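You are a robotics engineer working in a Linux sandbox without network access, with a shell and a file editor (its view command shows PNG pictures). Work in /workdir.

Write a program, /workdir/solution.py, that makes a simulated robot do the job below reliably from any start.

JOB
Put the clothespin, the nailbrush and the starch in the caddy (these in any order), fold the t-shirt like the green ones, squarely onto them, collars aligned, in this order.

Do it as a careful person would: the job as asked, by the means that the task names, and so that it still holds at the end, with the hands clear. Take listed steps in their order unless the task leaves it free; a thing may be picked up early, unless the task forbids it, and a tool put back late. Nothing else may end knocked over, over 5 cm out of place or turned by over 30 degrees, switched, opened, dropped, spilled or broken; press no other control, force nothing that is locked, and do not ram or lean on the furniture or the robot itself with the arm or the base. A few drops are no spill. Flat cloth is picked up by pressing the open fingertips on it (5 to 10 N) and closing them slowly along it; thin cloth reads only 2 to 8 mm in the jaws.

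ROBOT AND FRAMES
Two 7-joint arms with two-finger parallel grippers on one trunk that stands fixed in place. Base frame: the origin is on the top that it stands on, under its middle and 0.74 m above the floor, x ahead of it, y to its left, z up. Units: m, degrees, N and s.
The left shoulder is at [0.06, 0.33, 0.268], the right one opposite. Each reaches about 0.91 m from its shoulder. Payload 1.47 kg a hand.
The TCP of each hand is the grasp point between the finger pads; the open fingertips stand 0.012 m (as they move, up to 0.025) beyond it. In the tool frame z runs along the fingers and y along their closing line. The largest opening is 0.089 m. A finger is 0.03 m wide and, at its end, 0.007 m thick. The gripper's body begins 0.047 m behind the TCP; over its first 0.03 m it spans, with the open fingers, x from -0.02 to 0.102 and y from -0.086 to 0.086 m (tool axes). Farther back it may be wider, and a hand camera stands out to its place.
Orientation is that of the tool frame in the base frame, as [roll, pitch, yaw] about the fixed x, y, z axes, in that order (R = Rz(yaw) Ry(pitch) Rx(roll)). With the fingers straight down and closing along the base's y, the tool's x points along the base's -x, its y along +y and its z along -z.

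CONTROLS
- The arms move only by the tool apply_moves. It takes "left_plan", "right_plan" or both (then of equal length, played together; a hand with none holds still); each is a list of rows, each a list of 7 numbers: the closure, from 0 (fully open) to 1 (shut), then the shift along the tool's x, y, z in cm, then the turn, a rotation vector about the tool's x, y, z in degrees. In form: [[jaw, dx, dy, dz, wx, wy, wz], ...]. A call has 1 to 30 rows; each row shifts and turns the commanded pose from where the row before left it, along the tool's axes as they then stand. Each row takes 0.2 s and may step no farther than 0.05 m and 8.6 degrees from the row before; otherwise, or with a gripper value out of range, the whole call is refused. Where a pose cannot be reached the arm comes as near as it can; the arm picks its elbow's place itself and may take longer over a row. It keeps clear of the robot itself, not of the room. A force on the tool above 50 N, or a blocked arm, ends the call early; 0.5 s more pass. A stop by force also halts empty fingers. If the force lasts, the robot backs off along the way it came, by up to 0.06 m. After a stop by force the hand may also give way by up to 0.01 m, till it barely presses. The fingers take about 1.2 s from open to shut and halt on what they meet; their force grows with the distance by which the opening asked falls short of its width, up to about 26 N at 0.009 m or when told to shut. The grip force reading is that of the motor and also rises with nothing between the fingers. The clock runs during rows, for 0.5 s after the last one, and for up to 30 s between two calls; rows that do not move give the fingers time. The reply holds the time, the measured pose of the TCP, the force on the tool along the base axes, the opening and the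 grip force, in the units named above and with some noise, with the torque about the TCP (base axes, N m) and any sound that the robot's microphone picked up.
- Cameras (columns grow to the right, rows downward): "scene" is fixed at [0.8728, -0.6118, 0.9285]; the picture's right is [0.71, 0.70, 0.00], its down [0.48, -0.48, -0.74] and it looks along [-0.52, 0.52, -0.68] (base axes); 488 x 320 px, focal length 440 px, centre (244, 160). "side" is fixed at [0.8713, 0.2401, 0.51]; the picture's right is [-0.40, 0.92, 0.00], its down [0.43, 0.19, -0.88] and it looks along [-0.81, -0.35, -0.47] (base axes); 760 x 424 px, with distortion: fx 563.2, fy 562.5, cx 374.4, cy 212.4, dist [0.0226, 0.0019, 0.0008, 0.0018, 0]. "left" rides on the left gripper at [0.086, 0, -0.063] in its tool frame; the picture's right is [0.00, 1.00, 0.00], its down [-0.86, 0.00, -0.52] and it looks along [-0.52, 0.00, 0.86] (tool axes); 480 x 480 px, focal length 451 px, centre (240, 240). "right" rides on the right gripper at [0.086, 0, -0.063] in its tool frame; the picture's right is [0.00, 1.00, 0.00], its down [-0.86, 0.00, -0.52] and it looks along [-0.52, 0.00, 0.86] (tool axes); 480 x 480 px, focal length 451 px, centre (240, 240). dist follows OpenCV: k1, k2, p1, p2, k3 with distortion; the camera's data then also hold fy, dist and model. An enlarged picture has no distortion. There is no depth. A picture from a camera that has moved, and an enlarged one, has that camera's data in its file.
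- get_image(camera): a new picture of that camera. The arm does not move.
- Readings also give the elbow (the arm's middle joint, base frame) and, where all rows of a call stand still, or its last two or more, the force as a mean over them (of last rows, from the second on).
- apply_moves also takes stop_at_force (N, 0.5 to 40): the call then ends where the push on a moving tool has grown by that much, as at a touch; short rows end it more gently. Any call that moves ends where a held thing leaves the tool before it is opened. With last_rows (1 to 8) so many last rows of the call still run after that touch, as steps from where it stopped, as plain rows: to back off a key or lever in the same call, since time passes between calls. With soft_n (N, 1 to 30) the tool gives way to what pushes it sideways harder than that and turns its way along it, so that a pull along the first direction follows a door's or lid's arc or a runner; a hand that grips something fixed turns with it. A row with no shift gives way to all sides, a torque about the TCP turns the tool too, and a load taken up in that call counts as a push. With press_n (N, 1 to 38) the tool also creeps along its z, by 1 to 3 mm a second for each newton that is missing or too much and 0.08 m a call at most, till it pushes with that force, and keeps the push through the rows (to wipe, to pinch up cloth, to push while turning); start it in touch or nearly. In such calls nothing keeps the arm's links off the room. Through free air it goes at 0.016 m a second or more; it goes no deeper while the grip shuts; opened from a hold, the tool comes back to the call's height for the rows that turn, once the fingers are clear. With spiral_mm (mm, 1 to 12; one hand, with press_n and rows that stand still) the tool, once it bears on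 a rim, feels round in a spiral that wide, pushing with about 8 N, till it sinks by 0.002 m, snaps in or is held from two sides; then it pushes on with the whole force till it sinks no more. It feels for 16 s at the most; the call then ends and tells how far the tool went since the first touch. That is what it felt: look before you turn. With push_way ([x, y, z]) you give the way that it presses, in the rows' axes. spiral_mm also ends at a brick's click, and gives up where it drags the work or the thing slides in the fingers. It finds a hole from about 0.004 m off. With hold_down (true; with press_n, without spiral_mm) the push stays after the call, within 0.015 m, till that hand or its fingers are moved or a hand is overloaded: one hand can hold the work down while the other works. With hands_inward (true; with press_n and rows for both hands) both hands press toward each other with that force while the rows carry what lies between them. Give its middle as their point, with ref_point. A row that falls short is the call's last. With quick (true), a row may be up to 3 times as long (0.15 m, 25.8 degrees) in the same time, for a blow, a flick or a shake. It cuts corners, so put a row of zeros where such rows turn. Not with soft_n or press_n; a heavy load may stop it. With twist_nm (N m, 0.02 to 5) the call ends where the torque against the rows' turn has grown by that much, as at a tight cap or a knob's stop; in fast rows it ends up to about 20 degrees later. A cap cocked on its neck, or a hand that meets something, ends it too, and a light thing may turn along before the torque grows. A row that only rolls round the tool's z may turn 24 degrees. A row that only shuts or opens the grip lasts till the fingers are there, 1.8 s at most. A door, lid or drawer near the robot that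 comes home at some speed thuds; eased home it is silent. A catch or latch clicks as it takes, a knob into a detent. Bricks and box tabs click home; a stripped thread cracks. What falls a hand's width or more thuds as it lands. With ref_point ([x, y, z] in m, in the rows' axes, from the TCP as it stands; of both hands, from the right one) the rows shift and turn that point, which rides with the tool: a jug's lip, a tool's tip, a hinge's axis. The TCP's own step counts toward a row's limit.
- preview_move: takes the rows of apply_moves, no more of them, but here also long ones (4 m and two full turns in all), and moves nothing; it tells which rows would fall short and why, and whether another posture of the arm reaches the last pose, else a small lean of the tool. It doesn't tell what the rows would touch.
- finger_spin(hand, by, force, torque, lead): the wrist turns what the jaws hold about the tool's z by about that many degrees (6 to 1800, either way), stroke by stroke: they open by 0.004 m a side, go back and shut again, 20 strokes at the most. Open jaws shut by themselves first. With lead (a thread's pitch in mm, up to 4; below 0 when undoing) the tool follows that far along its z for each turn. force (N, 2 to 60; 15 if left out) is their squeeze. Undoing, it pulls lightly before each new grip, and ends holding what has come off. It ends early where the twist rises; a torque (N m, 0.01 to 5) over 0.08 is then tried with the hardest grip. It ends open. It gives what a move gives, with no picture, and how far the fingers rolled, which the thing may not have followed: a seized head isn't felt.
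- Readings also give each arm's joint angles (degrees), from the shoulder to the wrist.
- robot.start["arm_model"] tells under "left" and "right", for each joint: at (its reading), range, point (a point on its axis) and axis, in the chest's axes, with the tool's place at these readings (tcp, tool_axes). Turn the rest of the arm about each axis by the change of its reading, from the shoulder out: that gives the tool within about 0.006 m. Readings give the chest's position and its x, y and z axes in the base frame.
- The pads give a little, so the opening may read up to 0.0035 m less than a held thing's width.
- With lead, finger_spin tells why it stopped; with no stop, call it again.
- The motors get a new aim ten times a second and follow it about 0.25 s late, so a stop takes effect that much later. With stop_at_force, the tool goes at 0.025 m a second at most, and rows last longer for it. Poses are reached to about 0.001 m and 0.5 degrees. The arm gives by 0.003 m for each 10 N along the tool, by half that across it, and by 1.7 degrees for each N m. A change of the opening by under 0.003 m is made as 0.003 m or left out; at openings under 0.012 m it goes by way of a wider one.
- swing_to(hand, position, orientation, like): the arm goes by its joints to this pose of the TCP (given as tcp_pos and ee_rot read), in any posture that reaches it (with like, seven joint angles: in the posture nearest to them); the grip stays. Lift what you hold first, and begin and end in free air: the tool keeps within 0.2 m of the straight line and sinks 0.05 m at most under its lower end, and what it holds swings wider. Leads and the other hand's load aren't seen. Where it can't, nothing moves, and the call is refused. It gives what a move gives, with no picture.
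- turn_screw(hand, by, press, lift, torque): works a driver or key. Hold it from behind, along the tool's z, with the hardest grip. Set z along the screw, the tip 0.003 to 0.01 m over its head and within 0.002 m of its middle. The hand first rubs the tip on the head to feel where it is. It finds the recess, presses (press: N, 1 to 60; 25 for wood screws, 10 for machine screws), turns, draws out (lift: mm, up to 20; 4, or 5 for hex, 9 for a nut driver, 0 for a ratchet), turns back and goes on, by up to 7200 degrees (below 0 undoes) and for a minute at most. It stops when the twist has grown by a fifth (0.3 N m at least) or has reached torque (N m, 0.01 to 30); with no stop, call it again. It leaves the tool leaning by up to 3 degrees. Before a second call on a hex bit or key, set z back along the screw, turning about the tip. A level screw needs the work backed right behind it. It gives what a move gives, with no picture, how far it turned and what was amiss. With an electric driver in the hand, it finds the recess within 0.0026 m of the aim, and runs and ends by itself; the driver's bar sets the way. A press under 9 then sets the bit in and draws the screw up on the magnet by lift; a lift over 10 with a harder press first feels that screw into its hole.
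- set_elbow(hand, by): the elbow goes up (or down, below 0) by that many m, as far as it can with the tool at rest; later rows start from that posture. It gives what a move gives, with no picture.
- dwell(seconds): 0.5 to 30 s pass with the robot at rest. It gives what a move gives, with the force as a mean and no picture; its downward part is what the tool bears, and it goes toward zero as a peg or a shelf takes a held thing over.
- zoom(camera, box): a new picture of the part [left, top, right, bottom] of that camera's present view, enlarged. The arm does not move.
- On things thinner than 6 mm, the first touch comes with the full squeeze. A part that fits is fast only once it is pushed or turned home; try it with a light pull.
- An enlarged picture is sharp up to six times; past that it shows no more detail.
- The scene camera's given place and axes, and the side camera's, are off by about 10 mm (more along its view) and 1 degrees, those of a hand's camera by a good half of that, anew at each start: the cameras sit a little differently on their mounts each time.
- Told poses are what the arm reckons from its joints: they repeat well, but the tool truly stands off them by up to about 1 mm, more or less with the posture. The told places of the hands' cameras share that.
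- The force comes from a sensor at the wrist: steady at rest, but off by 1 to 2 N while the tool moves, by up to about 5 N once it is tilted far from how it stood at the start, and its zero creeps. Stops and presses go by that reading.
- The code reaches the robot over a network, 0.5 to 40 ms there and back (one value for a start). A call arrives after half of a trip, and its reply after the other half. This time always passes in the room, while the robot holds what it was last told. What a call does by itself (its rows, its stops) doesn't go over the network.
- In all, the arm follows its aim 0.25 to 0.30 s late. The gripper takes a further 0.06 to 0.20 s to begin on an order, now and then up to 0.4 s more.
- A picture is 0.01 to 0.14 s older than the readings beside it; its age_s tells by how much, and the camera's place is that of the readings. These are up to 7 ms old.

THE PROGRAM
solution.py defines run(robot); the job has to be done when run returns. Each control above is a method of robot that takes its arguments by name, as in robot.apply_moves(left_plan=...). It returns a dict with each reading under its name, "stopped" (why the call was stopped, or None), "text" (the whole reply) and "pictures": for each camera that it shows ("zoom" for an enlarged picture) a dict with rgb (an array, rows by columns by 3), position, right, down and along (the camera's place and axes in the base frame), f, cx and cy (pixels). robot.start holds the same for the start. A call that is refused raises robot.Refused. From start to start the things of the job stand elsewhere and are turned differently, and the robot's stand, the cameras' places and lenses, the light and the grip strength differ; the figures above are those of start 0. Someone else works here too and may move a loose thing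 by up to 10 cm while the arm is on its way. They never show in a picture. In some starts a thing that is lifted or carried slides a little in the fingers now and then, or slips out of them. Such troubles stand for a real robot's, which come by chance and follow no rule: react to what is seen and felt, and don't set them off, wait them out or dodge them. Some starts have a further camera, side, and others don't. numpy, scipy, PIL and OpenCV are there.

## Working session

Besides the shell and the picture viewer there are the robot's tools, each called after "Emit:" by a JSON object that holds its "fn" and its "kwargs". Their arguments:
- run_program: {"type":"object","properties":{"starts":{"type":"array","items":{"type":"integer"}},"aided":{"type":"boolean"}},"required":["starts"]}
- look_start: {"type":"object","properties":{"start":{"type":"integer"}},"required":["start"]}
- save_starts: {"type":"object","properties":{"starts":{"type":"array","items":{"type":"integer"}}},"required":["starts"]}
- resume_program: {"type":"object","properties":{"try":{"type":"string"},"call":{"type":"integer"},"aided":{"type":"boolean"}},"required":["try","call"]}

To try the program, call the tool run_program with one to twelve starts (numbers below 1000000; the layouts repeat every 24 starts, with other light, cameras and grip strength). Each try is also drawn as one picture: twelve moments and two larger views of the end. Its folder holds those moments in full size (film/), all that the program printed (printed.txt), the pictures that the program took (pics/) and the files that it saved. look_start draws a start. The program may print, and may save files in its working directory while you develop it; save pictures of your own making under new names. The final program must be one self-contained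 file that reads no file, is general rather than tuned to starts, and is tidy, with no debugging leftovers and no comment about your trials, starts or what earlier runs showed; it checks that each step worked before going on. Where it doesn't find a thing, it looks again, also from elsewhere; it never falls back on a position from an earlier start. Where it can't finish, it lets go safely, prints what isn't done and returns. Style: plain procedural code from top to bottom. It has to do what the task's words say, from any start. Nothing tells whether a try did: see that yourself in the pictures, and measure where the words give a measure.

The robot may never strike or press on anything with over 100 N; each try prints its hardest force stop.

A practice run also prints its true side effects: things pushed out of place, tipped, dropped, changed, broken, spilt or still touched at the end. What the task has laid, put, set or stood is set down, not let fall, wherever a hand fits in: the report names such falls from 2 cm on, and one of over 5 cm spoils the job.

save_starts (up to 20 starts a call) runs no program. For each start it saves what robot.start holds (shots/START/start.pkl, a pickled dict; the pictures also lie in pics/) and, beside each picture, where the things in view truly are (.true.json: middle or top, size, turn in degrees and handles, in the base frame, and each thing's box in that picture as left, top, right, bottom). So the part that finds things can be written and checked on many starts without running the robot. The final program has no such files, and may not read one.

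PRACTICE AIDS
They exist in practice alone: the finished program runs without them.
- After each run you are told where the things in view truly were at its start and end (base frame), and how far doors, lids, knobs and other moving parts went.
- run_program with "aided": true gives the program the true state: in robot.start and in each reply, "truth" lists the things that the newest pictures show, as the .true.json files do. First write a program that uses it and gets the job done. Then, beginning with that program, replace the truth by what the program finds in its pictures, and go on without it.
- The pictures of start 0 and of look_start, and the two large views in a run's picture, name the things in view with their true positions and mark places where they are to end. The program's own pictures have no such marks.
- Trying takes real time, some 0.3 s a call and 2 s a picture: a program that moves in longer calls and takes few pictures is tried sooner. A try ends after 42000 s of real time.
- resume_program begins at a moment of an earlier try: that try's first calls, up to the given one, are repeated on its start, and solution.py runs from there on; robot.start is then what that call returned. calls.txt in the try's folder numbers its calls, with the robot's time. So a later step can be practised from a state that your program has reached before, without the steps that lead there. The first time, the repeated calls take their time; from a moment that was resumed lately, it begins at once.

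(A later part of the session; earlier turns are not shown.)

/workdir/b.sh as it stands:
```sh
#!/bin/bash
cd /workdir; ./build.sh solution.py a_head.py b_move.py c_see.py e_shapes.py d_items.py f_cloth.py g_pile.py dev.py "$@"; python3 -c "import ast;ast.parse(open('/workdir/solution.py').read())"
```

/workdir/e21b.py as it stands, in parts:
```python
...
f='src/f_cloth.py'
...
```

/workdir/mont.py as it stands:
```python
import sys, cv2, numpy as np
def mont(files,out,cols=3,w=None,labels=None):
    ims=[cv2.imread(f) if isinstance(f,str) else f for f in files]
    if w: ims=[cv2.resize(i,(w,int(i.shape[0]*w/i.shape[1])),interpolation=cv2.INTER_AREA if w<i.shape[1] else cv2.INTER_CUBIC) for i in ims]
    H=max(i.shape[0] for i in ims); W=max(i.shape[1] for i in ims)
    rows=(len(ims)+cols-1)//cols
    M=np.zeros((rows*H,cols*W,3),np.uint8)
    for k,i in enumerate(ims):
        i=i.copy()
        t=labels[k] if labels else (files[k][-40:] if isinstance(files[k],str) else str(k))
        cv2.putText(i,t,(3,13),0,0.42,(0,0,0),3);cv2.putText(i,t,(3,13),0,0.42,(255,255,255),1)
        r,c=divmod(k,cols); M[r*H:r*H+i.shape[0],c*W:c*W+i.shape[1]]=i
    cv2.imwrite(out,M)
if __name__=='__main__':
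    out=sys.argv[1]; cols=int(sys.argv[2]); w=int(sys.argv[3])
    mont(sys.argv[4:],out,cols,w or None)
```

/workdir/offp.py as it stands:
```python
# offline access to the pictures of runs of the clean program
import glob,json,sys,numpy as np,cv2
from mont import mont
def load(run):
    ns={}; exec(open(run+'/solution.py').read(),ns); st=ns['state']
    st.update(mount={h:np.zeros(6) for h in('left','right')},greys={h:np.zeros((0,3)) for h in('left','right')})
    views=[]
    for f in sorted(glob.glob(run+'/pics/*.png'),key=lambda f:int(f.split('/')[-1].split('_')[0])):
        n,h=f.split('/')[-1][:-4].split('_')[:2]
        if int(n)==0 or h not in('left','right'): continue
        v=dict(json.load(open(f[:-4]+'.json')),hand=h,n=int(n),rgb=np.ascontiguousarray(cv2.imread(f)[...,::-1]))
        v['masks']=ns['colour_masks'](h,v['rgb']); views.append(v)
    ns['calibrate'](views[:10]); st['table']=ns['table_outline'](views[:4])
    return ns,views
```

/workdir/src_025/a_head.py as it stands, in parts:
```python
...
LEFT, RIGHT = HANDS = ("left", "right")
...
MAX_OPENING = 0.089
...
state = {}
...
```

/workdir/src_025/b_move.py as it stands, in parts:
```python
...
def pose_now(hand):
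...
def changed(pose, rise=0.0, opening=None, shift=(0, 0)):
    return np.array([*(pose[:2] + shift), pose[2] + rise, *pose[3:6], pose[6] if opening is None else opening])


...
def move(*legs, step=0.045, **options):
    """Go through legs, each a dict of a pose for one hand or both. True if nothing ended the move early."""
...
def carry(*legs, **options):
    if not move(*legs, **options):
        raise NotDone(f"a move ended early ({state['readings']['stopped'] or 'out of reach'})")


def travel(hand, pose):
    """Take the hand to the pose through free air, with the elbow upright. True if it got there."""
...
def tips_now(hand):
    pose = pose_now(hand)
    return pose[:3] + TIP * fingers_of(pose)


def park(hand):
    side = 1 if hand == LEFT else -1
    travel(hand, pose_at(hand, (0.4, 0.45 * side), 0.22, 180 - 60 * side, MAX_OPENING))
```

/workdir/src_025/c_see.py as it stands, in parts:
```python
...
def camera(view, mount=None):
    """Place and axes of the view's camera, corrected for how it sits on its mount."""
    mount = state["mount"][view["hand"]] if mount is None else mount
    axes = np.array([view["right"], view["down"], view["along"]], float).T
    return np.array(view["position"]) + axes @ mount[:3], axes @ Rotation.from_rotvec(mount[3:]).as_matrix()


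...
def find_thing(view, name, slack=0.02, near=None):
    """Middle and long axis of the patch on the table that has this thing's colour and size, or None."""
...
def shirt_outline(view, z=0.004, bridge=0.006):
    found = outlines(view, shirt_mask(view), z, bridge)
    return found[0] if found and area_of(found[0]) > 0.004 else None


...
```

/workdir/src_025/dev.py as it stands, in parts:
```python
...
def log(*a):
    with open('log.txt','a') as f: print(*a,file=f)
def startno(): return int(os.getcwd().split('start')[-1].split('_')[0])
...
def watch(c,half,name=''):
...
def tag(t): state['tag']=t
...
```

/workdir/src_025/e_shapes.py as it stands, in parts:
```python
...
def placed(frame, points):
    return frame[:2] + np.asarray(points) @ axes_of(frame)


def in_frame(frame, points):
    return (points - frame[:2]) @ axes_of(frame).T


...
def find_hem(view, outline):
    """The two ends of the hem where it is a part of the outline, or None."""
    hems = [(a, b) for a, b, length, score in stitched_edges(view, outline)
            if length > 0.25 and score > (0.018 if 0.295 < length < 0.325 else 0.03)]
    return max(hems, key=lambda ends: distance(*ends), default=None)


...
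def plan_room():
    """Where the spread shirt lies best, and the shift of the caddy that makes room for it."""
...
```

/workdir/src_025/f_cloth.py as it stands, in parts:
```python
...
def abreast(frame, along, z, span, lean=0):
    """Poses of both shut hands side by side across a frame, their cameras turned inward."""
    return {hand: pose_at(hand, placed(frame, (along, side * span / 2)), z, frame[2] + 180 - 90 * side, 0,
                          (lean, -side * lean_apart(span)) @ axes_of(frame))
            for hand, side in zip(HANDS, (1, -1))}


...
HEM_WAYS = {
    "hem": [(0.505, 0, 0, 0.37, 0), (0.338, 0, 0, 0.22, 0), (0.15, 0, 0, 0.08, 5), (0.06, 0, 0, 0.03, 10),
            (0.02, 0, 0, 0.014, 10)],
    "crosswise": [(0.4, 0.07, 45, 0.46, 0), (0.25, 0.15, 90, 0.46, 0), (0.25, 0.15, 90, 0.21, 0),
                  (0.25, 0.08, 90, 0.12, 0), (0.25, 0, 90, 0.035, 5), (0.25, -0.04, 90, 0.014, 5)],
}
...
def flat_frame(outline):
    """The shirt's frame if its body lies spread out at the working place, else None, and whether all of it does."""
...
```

View /workdir/view/a.png

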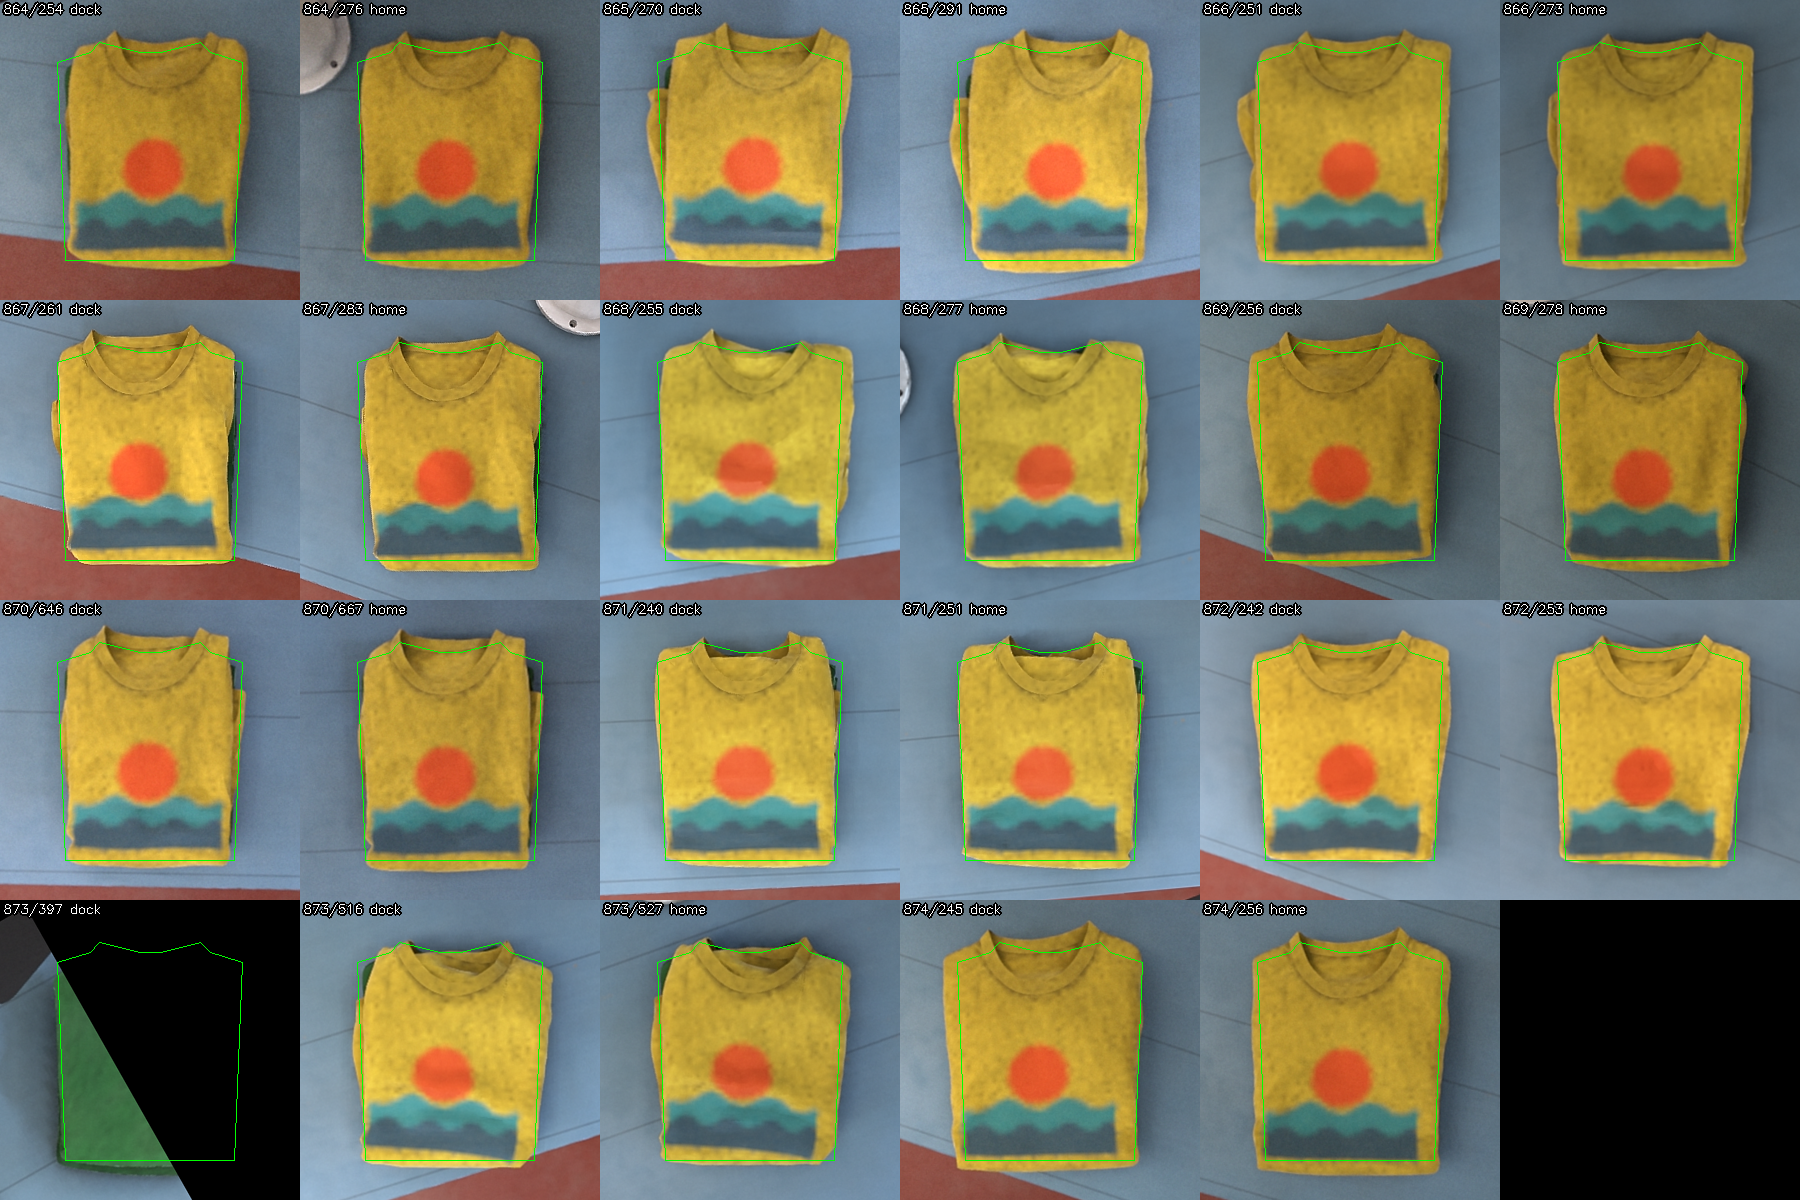

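View /workdir/runs/025_start870/film.png

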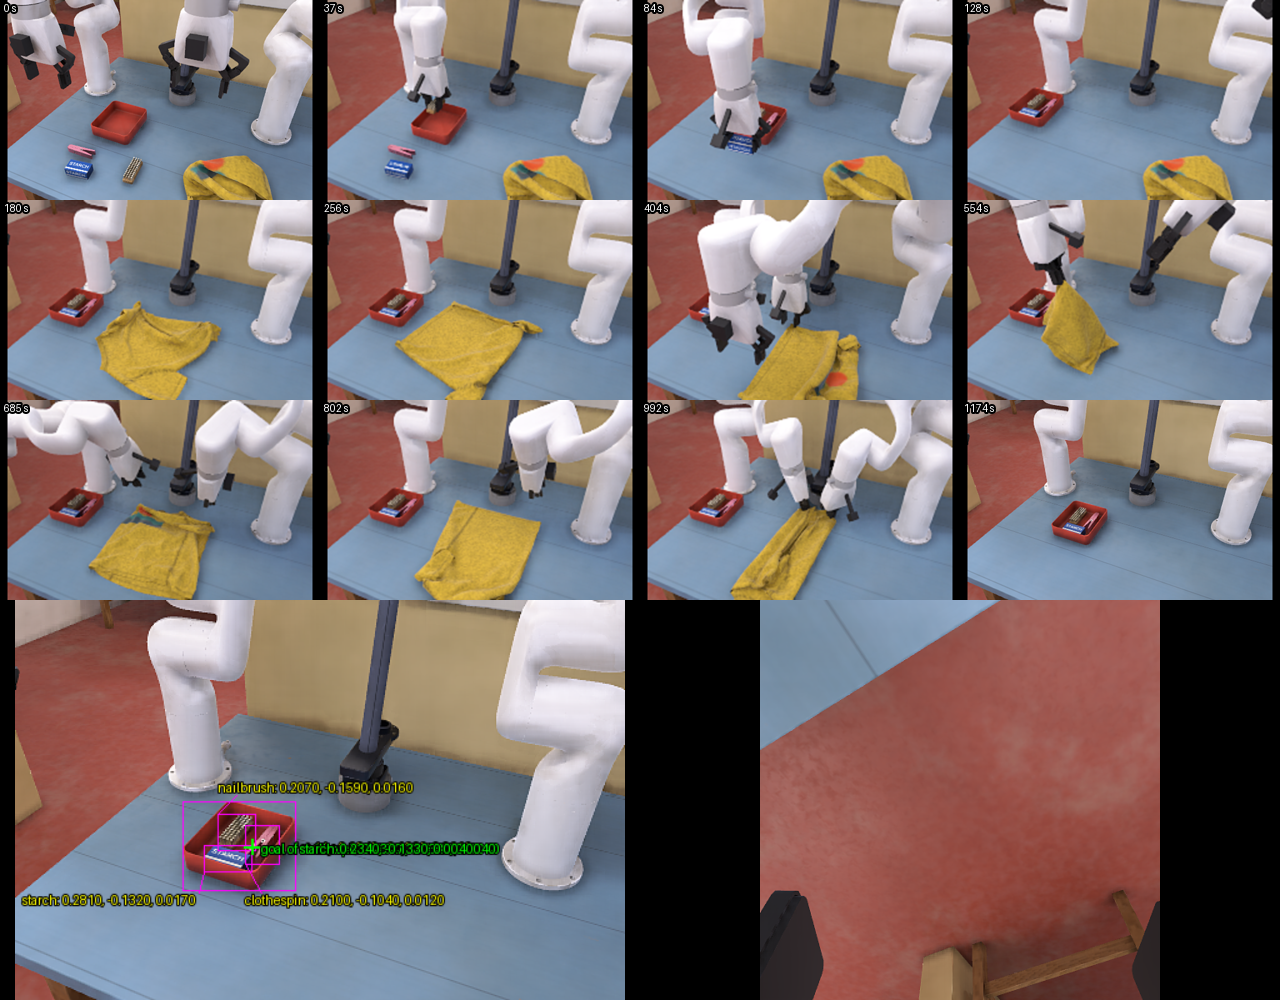

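View /workdir/runs/025_start873/film.png

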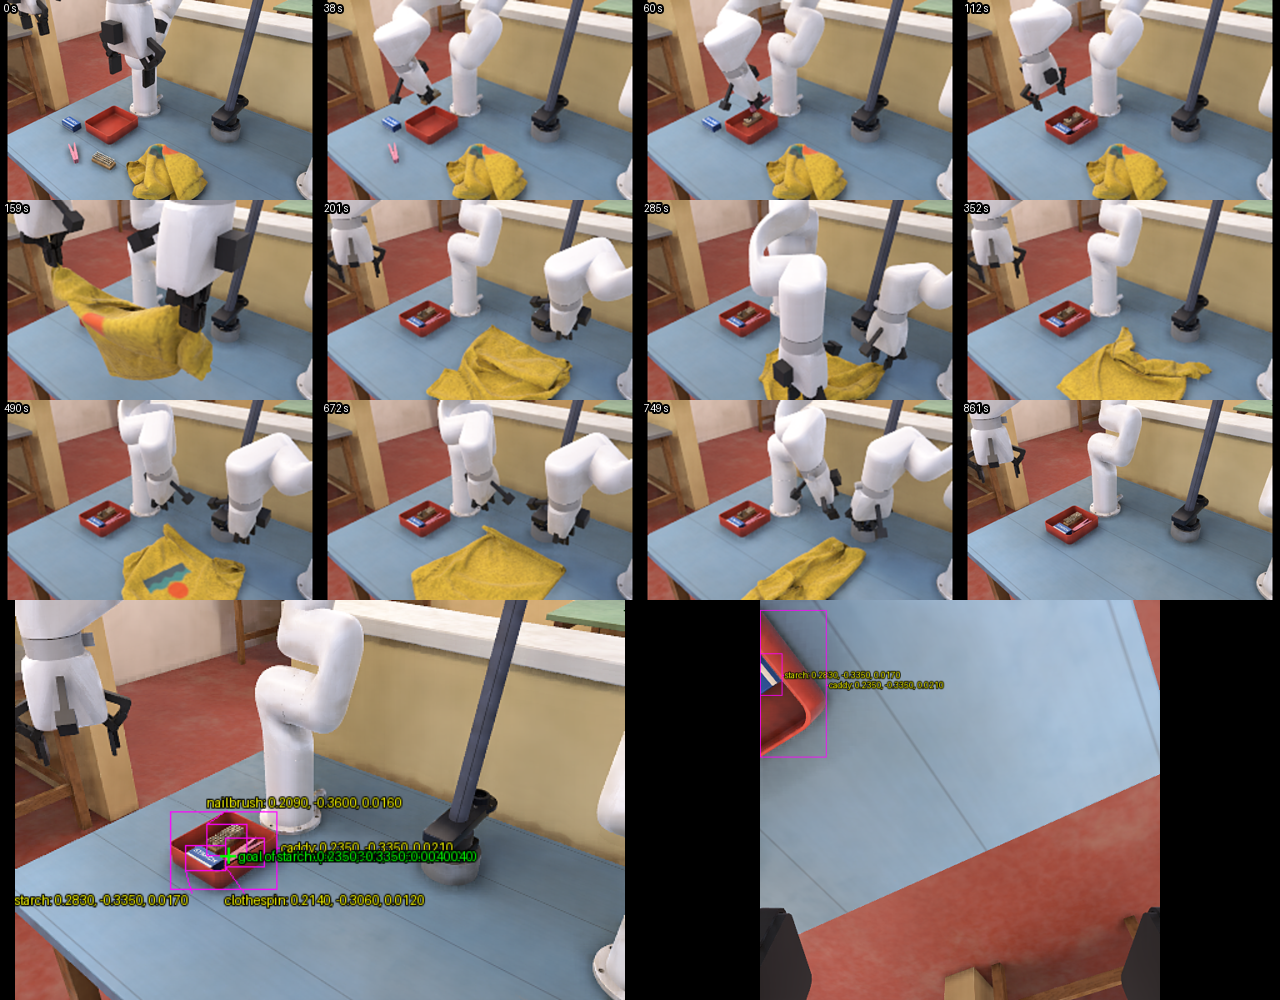

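```bash
cd /workdir && cat > t27.py <<'EOF'
from offp import *
run=sys.argv[1]
ns,views=load(run); globals().update(ns); ims=[];N=[]
ov=[v for v in views[10:] if v['hand']=='left' and v['position'][2]>.59]
state['caddy']=[c for c in(find_thing(v,'caddy') for v in views[10:] if v['hand']=='right') if c][0]
state['pile']=[c for c in(find_thing(v,'pile',.035) for v in views[10:] if v['hand']=='left') if c][0]
state['work']=plan_room()[0]; print(state['work'])
for v in views[10:]:
    if v['hand']!='left' or v['position'][2]<.48: continue
    o=shirt_outline(v)
    if o is None: continue
    S=480; W=290; X,Y=np.meshgrid(np.arange(W),np.arange(W)); loc=np.column_stack([(.53-Y.ravel()/S),(.3-X.ravel()/S)]); P=np.column_stack([placed(state['work'],loc),np.full(len(loc),.004)])
    pl,ax=camera(v); r=(P-pl)@ax; px=np.float32(r[:,:2]/r[:,2:]*v['f']+(v['cx']-.5,v['cy']-.5)).reshape(W,W,2)
    im=cv2.remap(np.ascontiguousarray(v['rgb'][...,::-1]),px,None,cv2.INTER_CUBIC)
    Q=lambda p:np.int32(np.column_stack([(.3-in_frame(state['work'],np.array(p))[:,1])*S,(.53-in_frame(state['work'],np.array(p))[:,0])*S]))
    t=''
    if v['position'][2]>.59:
        h=find_hem(v,o); f,a=flat_frame(o); t=f"{'hem' if h else ''} {'body' if f is not None else ''} {'ALL' if a else ''}"
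        if h: cv2.polylines(im,[Q(h)],False,(255,0,0),2)
    else: t='tail/pile'
    ims.append(im); N.append(f"{v['n']} {t}")
mont(ims,sys.argv[2],6,None,N)
EOF
python3 t27.py keep/025_start870 view/a.png; python3 t27.py keep/025_start873 view/b.png
```

```text
[0.09664872 0.01526855 0.0552115 ]
[ 0.09607244 -0.0220517  -0.0219488 ]
```

View /workdir/view/a.png

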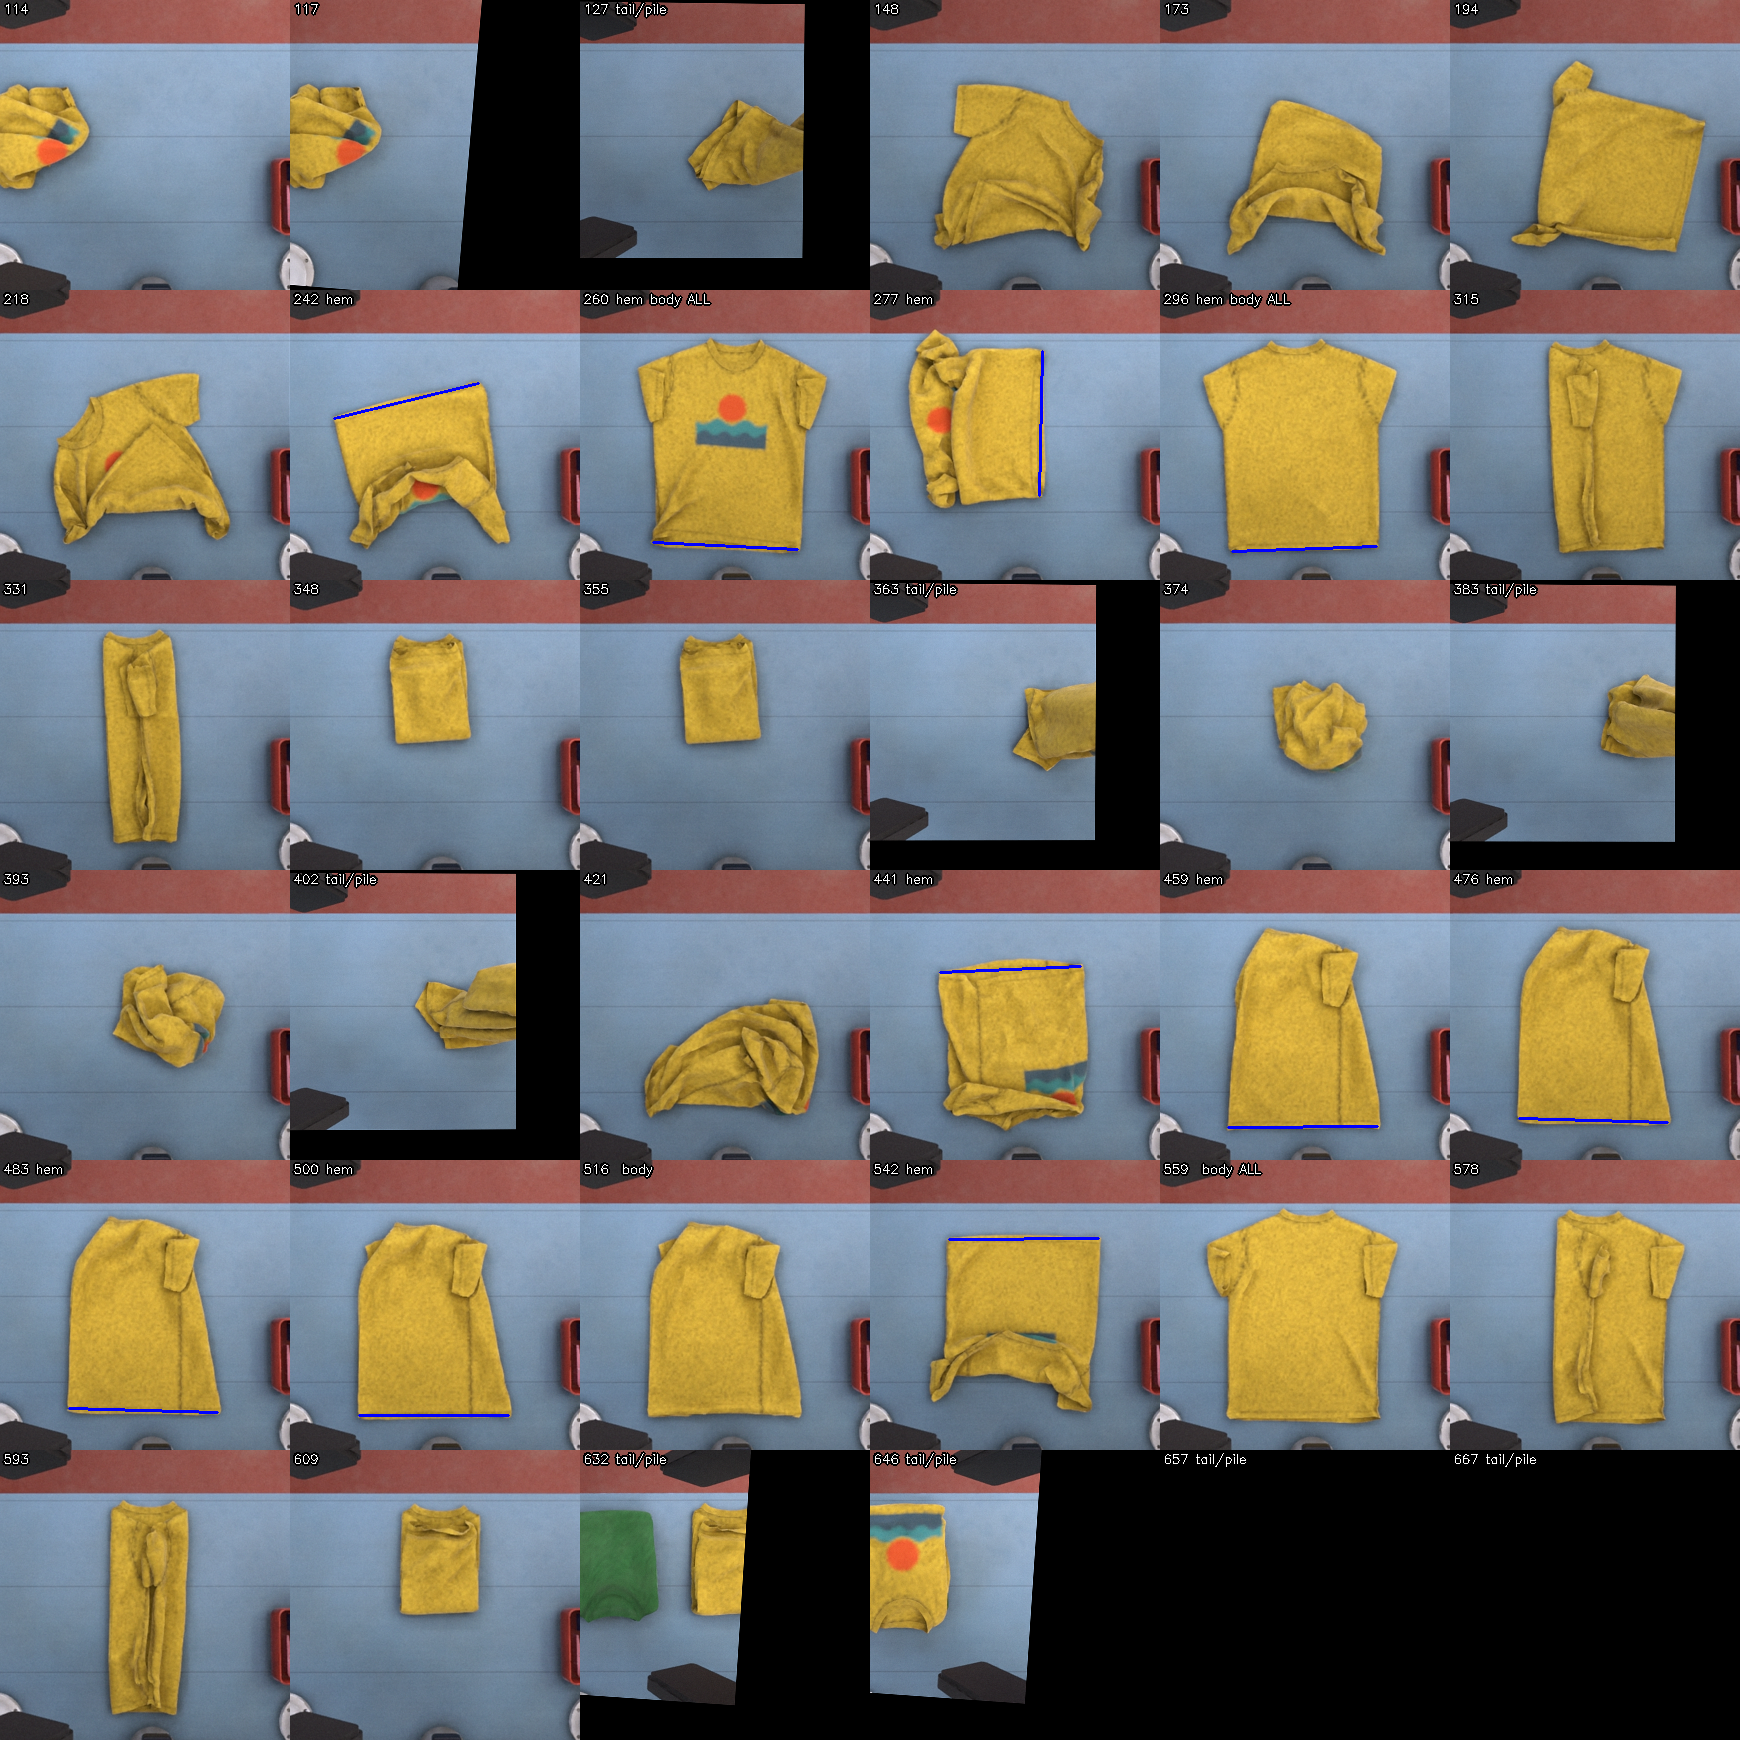

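View /workdir/view/b.png

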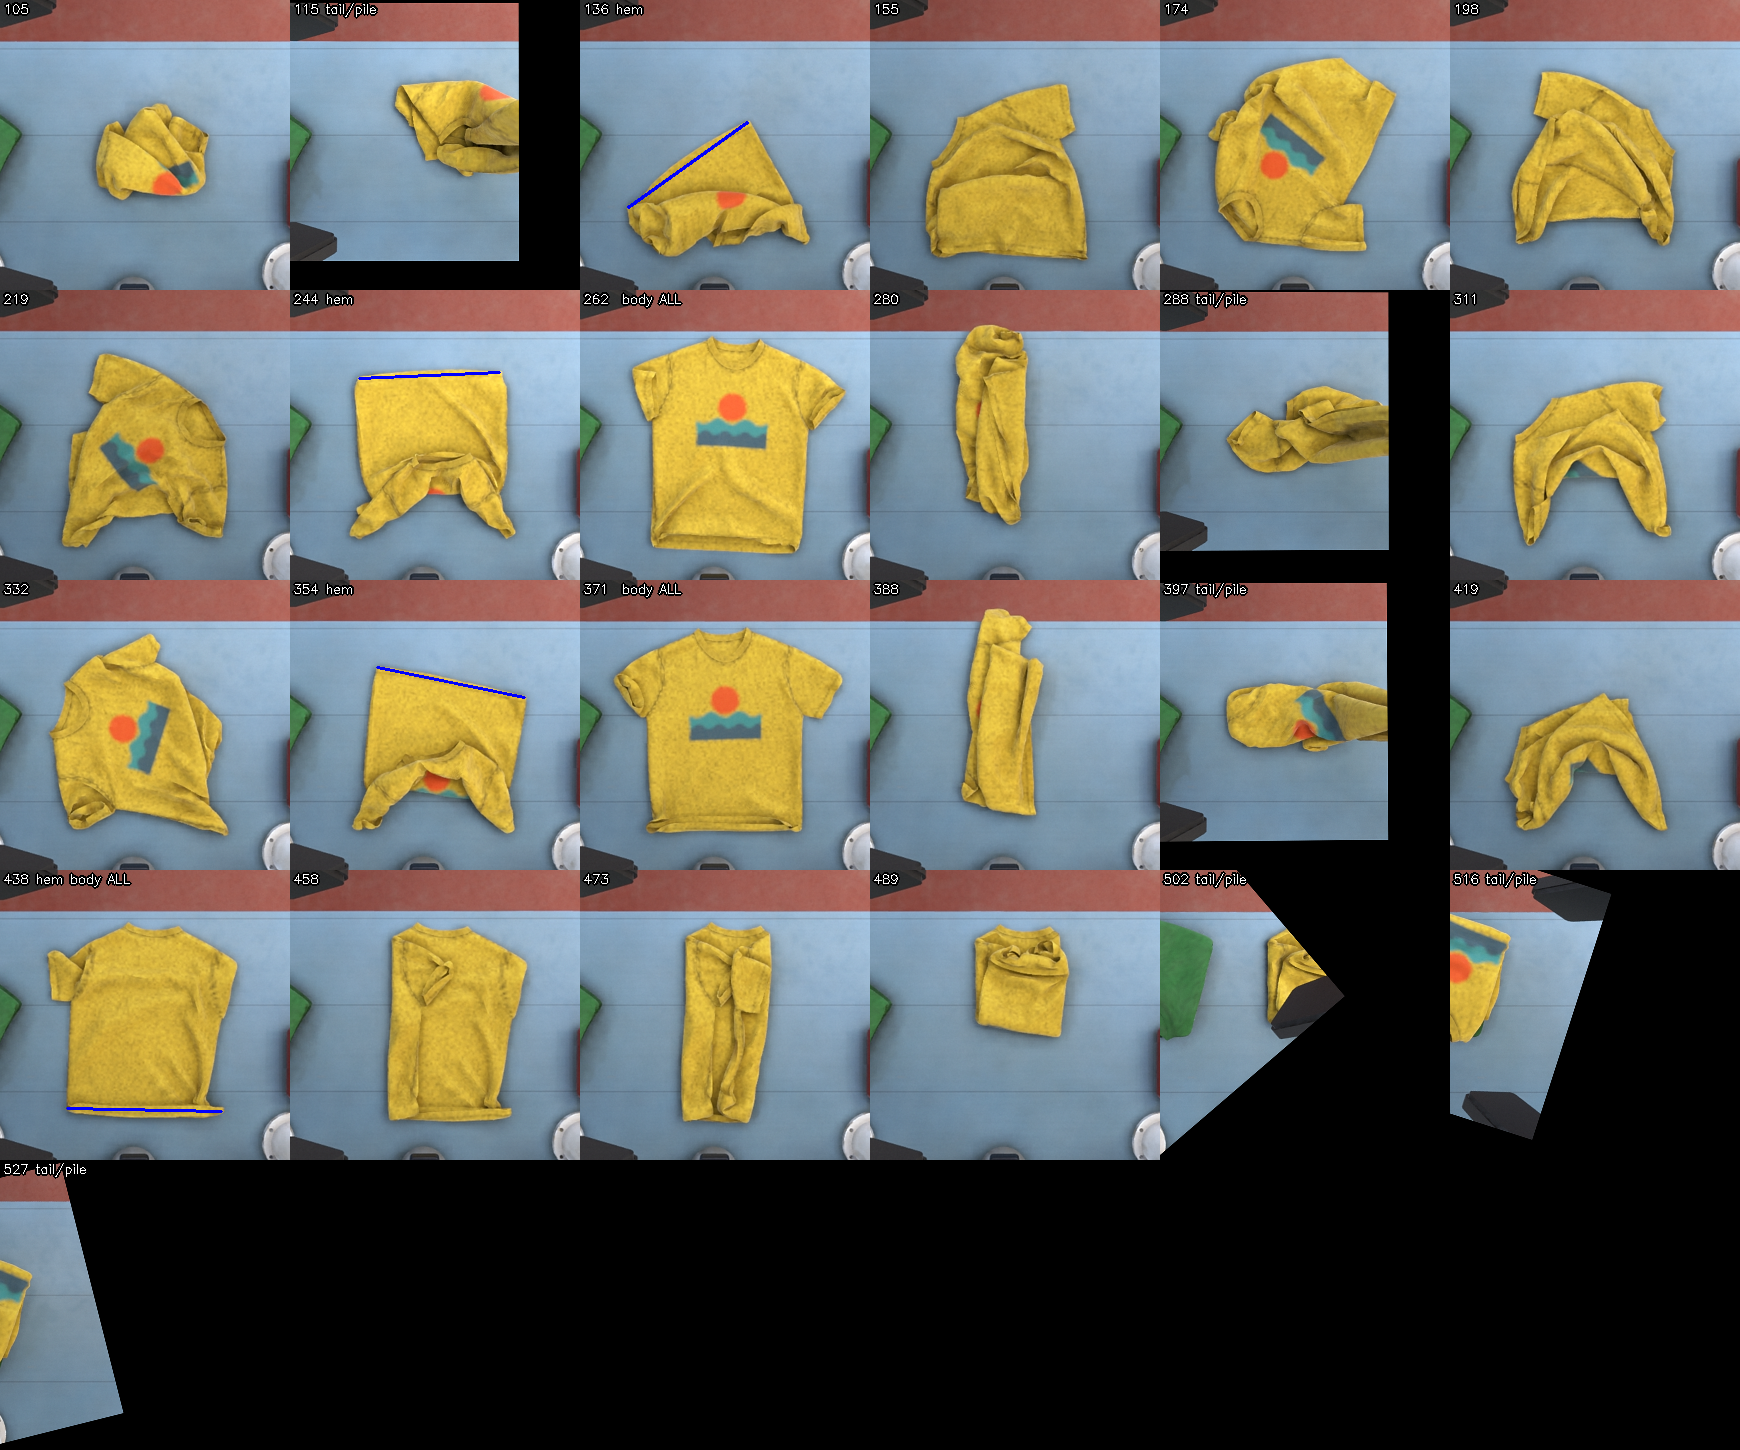

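```bash
cd /workdir && head -3 keep/025_start873/calls.txt | cut -c1-300; ls runs/025_start873; awk 'NR>=236 && NR<=270' keep/025_start873/calls.txt | cut -c1-220
```

```text
1 4.6 s apply_moves
2 4.6 s get_image
3 4.7 s get_image
calls.txt
film
film.png
pics
printed.txt
solution.py
236 406.3 s apply_moves
237 409.5 s swing_to
238 410.8 s apply_moves
239 413.6 s swing_to
240 414.9 s apply_moves
241 414.9 s get_image
242 416.9 s swing_to
243 420.1 s swing_to
244 421.4 s apply_moves
245 422.5 s apply_moves
246 424.7 s apply_moves
247 426.9 s apply_moves
248 430.0 s apply_moves
249 430.0 s get_image
250 431.0 s apply_moves
251 432.6 s swing_to
252 433.9 s apply_moves
253 435.0 s apply_moves
254 441.0 s apply_moves
255 442.7 s apply_moves
256 443.5 s apply_moves
257 444.2 s apply_moves
258 445.0 s apply_moves
259 445.9 s apply_moves
260 446.8 s apply_moves
261 447.7 s apply_moves
262 448.5 s apply_moves
263 452.0 s apply_moves
264 454.0 s apply_moves
265 454.8 s apply_moves
266 457.1 s swing_to
267 459.3 s apply_moves
268 460.0 s apply_moves
269 462.1 s swing_to
270 463.4 s apply_moves
```

```bash
cd /workdir && cat > t28.py <<'EOF'
from offp import *
for run in sorted(glob.glob('keep/02[35]_*')):
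    ns,views=load(run); g=ns; st=ns['state']; out=[]; prev=None
    if run.endswith('859'): continue
    st['caddy']=[c for c in(g['find_thing'](v,'caddy') for v in views[10:] if v['hand']=='right') if c][0]
    st['pile']=[c for c in(g['find_thing'](v,'pile',.035) for v in views[10:] if v['hand']=='left') if c][0]
    st['work']=g['plan_room']()[0]; n=0
    for v in views[10:]:
        if v['hand']!='left' or v['position'][2]<.63: continue
        o=g['shirt_outline'](v,.01)
        if o is None: continue
        h=g['hull_of'](o); ax=g['tightest_axis'](h); _,a,b=g['box_along'](h,ax); n+=1
        if prev is not None and prev[0]>.38 and prev[1]<.23 and a<.27: out.append(f"{v['n']}: strip {prev[0]:.3f}x{prev[1]:.3f} bundle {a:.3f}x{b:.3f} fill {g['area_of'](h)/a/b:.2f}")
        prev=(a,b)
    print(run[-3:],'overviews',n,out,flush=True)
EOF
python3 t28.py
```

```text
852 overviews 6 ['231: strip 0.439x0.183 bundle 0.218x0.190 fill 0.95']
853 overviews 6 ['211: strip 0.437x0.171 bundle 0.220x0.172 fill 0.95']
854 overviews 6 ['211: strip 0.436x0.183 bundle 0.218x0.182 fill 0.93']
855 overviews 6 ['230: strip 0.443x0.171 bundle 0.226x0.171 fill 0.95']
856 overviews 7 ['235: strip 0.440x0.182 bundle 0.222x0.188 fill 0.92']
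857 overviews 6 ['230: strip 0.444x0.170 bundle 0.224x0.174 fill 0.94']
858 overviews 7 ['235: strip 0.436x0.163 bundle 0.224x0.175 fill 0.94']
860 overviews 9 ['266: strip 0.442x0.179 bundle 0.214x0.188 fill 0.93']
861 overviews 6 ['212: strip 0.440x0.169 bundle 0.221x0.169 fill 0.95']
862 overviews 6 ['210: strip 0.440x0.165 bundle 0.226x0.167 fill 0.95']
863 overviews 7 ['233: strip 0.443x0.158 bundle 0.219x0.165 fill 0.94']
864 overviews 6 ['214: strip 0.441x0.166 bundle 0.222x0.168 fill 0.94']
865 overviews 6 ['229: strip 0.435x0.168 bundle 0.224x0.174 fill 0.94']
866 overviews 6 ['211: strip 0.442x0.182 bundle 0.222x0.188 fill 0.94']
867 overviews 7 ['222: strip 0.434x0.166 bundle 0.221x0.167 fill 0.96']
868 overviews 6 ['215: strip 0.437x0.174 bundle 0.219x0.181 fill 0.94']
869 overviews 6 ['216: strip 0.440x0.170 bundle 0.212x0.173 fill 0.94']
870 overviews 27 ['348: strip 0.436x0.149 bundle 0.219x0.154 fill 0.96', '609: strip 0.436x0.158 bundle 0.224x0.160 fill 0.96']
871 overviews 6 ['211: strip 0.438x0.167 bundle 0.219x0.173 fill 0.94']
872 overviews 6 ['214: strip 0.440x0.183 bundle 0.211x0.181 fill 0.96']
873 overviews 19 ['489: strip 0.407x0.176 bundle 0.221x0.192 fill 0.89']
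874 overviews 6 ['216: strip 0.442x0.183 bundle 0.223x0.182 fill 0.96']
```

```bash
cd /workdir && python3 - <<'EOF'
import glob
for run,spans in(('keep/025_start873',[(262,280),(371,388),(419,438)]),('keep/025_start870',[(260,277),(476,483)])):
    calls=[l.split() for l in open(run+'/calls.txt')]
    gi=[i for i,c in enumerate(calls) if c[3]=='get_image']
    pics=sorted(int(f.split('/')[-1].split('_')[0]) for f in glob.glob(run+'/pics/*.png') if not f.split('/')[-1].startswith('000'))
    print(len(gi),len(pics))
    for a,b in spans:
        i,j=gi[pics.index(a)],gi[pics.index(b)]
        print(run,a,b,[(calls[k][0],calls[k][3][:5],round(float(calls[k][1])-float(calls[k-1][1]),1)) for k in range(i+1,j+1)])
EOF
ls runs/025_start873/film; cat runs/025_start873/printed.txt
```

```text
52 52
keep/025_start873 262 280 [('226', 'swing', 2.2), ('227', 'apply', 1.3), ('228', 'swing', 1.8), ('229', 'apply', 1.3), ('230', 'apply', 3.8), ('231', 'apply', 1.9), ('232', 'apply', 3.5), ('233', 'apply', 3.8), ('234', 'apply', 1.3), ('235', 'apply', 2.5), ('236', 'apply', 2.0), ('237', 'swing', 3.2), ('238', 'apply', 1.3), ('239', 'swing', 2.8), ('240', 'apply', 1.3), ('241', 'get_i', 0.0)]
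keep/025_start873 371 388 [('328', 'swing', 2.0), ('329', 'apply', 1.3), ('330', 'swing', 1.9), ('331', 'apply', 1.3), ('332', 'apply', 3.9), ('333', 'apply', 2.2), ('334', 'apply', 4.2), ('335', 'apply', 4.8), ('336', 'apply', 2.0), ('337', 'apply', 3.2), ('338', 'apply', 2.1), ('339', 'swing', 3.1), ('340', 'apply', 2.1), ('341', 'swing', 2.8), ('342', 'apply', 1.3), ('343', 'get_i', 0.0)]
keep/025_start873 419 438 [('373', 'swing', 2.8), ('374', 'swing', 2.0), ('375', 'apply', 2.0), ('376', 'swing', 2.6), ('377', 'apply', 2.1), ('378', 'apply', 1.7), ('379', 'apply', 6.0), ('380', 'apply', 3.0), ('381', 'apply', 0.8), ('382', 'apply', 3.4), ('383', 'apply', 2.1), ('384', 'apply', 0.8), ('385', 'swing', 1.8), ('386', 'apply', 1.3), ('387', 'apply', 0.8), ('388', 'swing', 2.0), ('389', 'apply', 1.4), ('390', 'get_i', 0.0)]
68 68
keep/025_start870 260 277 [('223', 'swing', 2.1), ('224', 'apply', 1.3), ('225', 'swing', 1.9), ('226', 'apply', 1.3), ('227', 'apply', 4.1), ('228', 'apply', 2.2), ('229', 'apply', 4.1), ('230', 'apply', 7.2), ('231', 'apply', 2.2), ('232', 'apply', 0.8), ('233', 'swing', 2.2), ('234', 'apply', 1.3), ('235', 'apply', 0.8), ('236', 'swing', 3.2), ('237', 'apply', 1.3), ('238', 'get_i', 0.0)]
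keep/025_start870 476 483 [('425', 'apply', 1.2), ('426', 'swing', 2.7), ('427', 'apply', 1.2), ('428', 'swing', 0.9), ('429', 'swing', 0.8), ('430', 'swing', 2.4), ('431', 'get_i', 0.1)]
00_0s.png
01_38s.png
02_60s.png
03_112s.png
04_159s.png
05_201s.png
06_285s.png
07_352s.png
08_490s.png
09_672s.png
10_749s.png
11_861s.png
```

```bash
cd /workdir
cat src/x018.py src/x021.py; sed -n 34,60p src/dev.py; cat build.sh; cat > t29.py <<'EOF'
from offp import *
import pickle
W={}
for run in sorted(glob.glob('keep/02[35]_*')):
    ns,views=load(run); g=ns; st=ns['state']
    if run.endswith('859'): continue
    st['caddy']=[c for c in(g['find_thing'](v,'caddy') for v in views[10:] if v['hand']=='right') if c][0]
    st['pile']=[c for c in(g['find_thing'](v,'pile',.035) for v in views[10:] if v['hand']=='left') if c][0]
    W[int(run[-3:])%24]=g['plan_room']()[0].round(3).tolist()
print(W)
EOF
python3 t29.py
```

```text
def variants(robot):
    keep_truth(robot.start); state["t0"] = time.time(); state["robot"] = Spy(robot)
    V.update(limit=7500, redo=False, keep=True)
    log(V)
V = {}
def variants(robot):
    keep_truth(robot.start); state["t0"] = time.time(); state["robot"] = Spy(robot)
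    V.update(limit=11000, flip=startno() in (823, 830, 818, 831))
    log(V)
V = {}
#!/bin/bash
# usage: build.sh out part...
out=$1; shift; (cd /workdir/src; cat "$@") > /workdir/$out
{12: [0.099, 0.001, 0.012], 13: [0.097, 0.016, 0.056], 14: [0.097, 0.015, 0.055], 15: [0.147, 0.012, 0.017], 16: [0.081, 0.0, 0.026], 17: [0.097, 0.038, 0.075], 18: [0.098, 0.031, 0.059], 20: [0.145, 0.001, 0.003], 21: [0.146, 0.002, 0.006], 22: [0.095, 0.002, 0.015], 23: [0.1, 0.001, 0.009], 0: [0.081, 0.0, 0.03], 1: [0.081, 0.0, 0.082], 2: [0.098, 0.015, 0.055], 3: [0.081, -0.016, -4.588], 4: [0.097, 0.015, 0.056], 5: [0.097, 0.016, 0.055], 6: [0.097, 0.015, 0.055], 7: [0.096, 0.016, 0.056], 8: [0.097, 0.015, 0.054], 9: [0.096, -0.022, -0.022], 10: [0.098, 0.015, 0.052]}
```

```bash
cd /workdir && cat > src/x026.py <<'EOF'
def variants(robot): pass
def run(robot):
    state.clear()
    state.update(robot=robot, readings=robot.start, opening={hand: MAX_OPENING for hand in HANDS},
                 mount={hand: np.zeros(6) for hand in HANDS}, greys={hand: np.zeros((0, 3)) for hand in HANDS})
    frames = {873: [(0.096, -0.022, 0)], 897: [(0.081, -0.016, -4.6)], 921: [(0.081, 0, 0)], 945: [(0.097, 0.015, 0)],
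              969: [(0.097, 0.038, 0)], 993: [(0.146, 0.002, 0)]}[startno()]
    for work in map(np.array, frames):
        state["work"] = work
        for span in (0.262, 0.275, 0.29, 0.31):
            tag(f"{work.tolist()} {span}")
            taken = np.append(placed(work, (0.012, 0)), work[2])
            for hand in HANDS: park(hand)
            for hand, pose in abreast(taken, 0, 0.12, span).items(): travel(hand, pose)
            hung = np.append(placed(work, (0.555, 0)), work[2])
            try:
                carry(*(abreast(taken + (hung - taken) * share, 0, z, span)
                        for share, z in ((0, 0.13), (0.25, 0.24), (0.6, 0.4), (1, 0.46))), step=0.07)
                carry(*(abreast(np.append(placed(work, place), work[2] + turn), 0, max(z, 0.1), span, lean)
                        for *place, turn, z, lean in HEM_WAYS["crosswise"]))
                log("RESULT", state["tag"], "ok")
            except NotDone:
                r = state["readings"]
                log("RESULT", state["tag"], "FAIL", r["text"][:500].replace("\n", " | "), r["left_joint angles"], r["right_joint angles"], r["left_elbow"], r["right_elbow"])
                watch([0.3, 0.1, 0.35], 0.4, "fail")
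            move({hand: changed(pose_now(hand), 0.25 - min(0.25, tips_now(hand)[2])) for hand in HANDS})
            travel(LEFT, changed(pose_now(LEFT), shift=(0, 0.1)))
            park(RIGHT)
    raise SystemError("free-air test only")
V = {}
EOF
./b.sh h_run.py x026.py && echo built
```

```text
built
```

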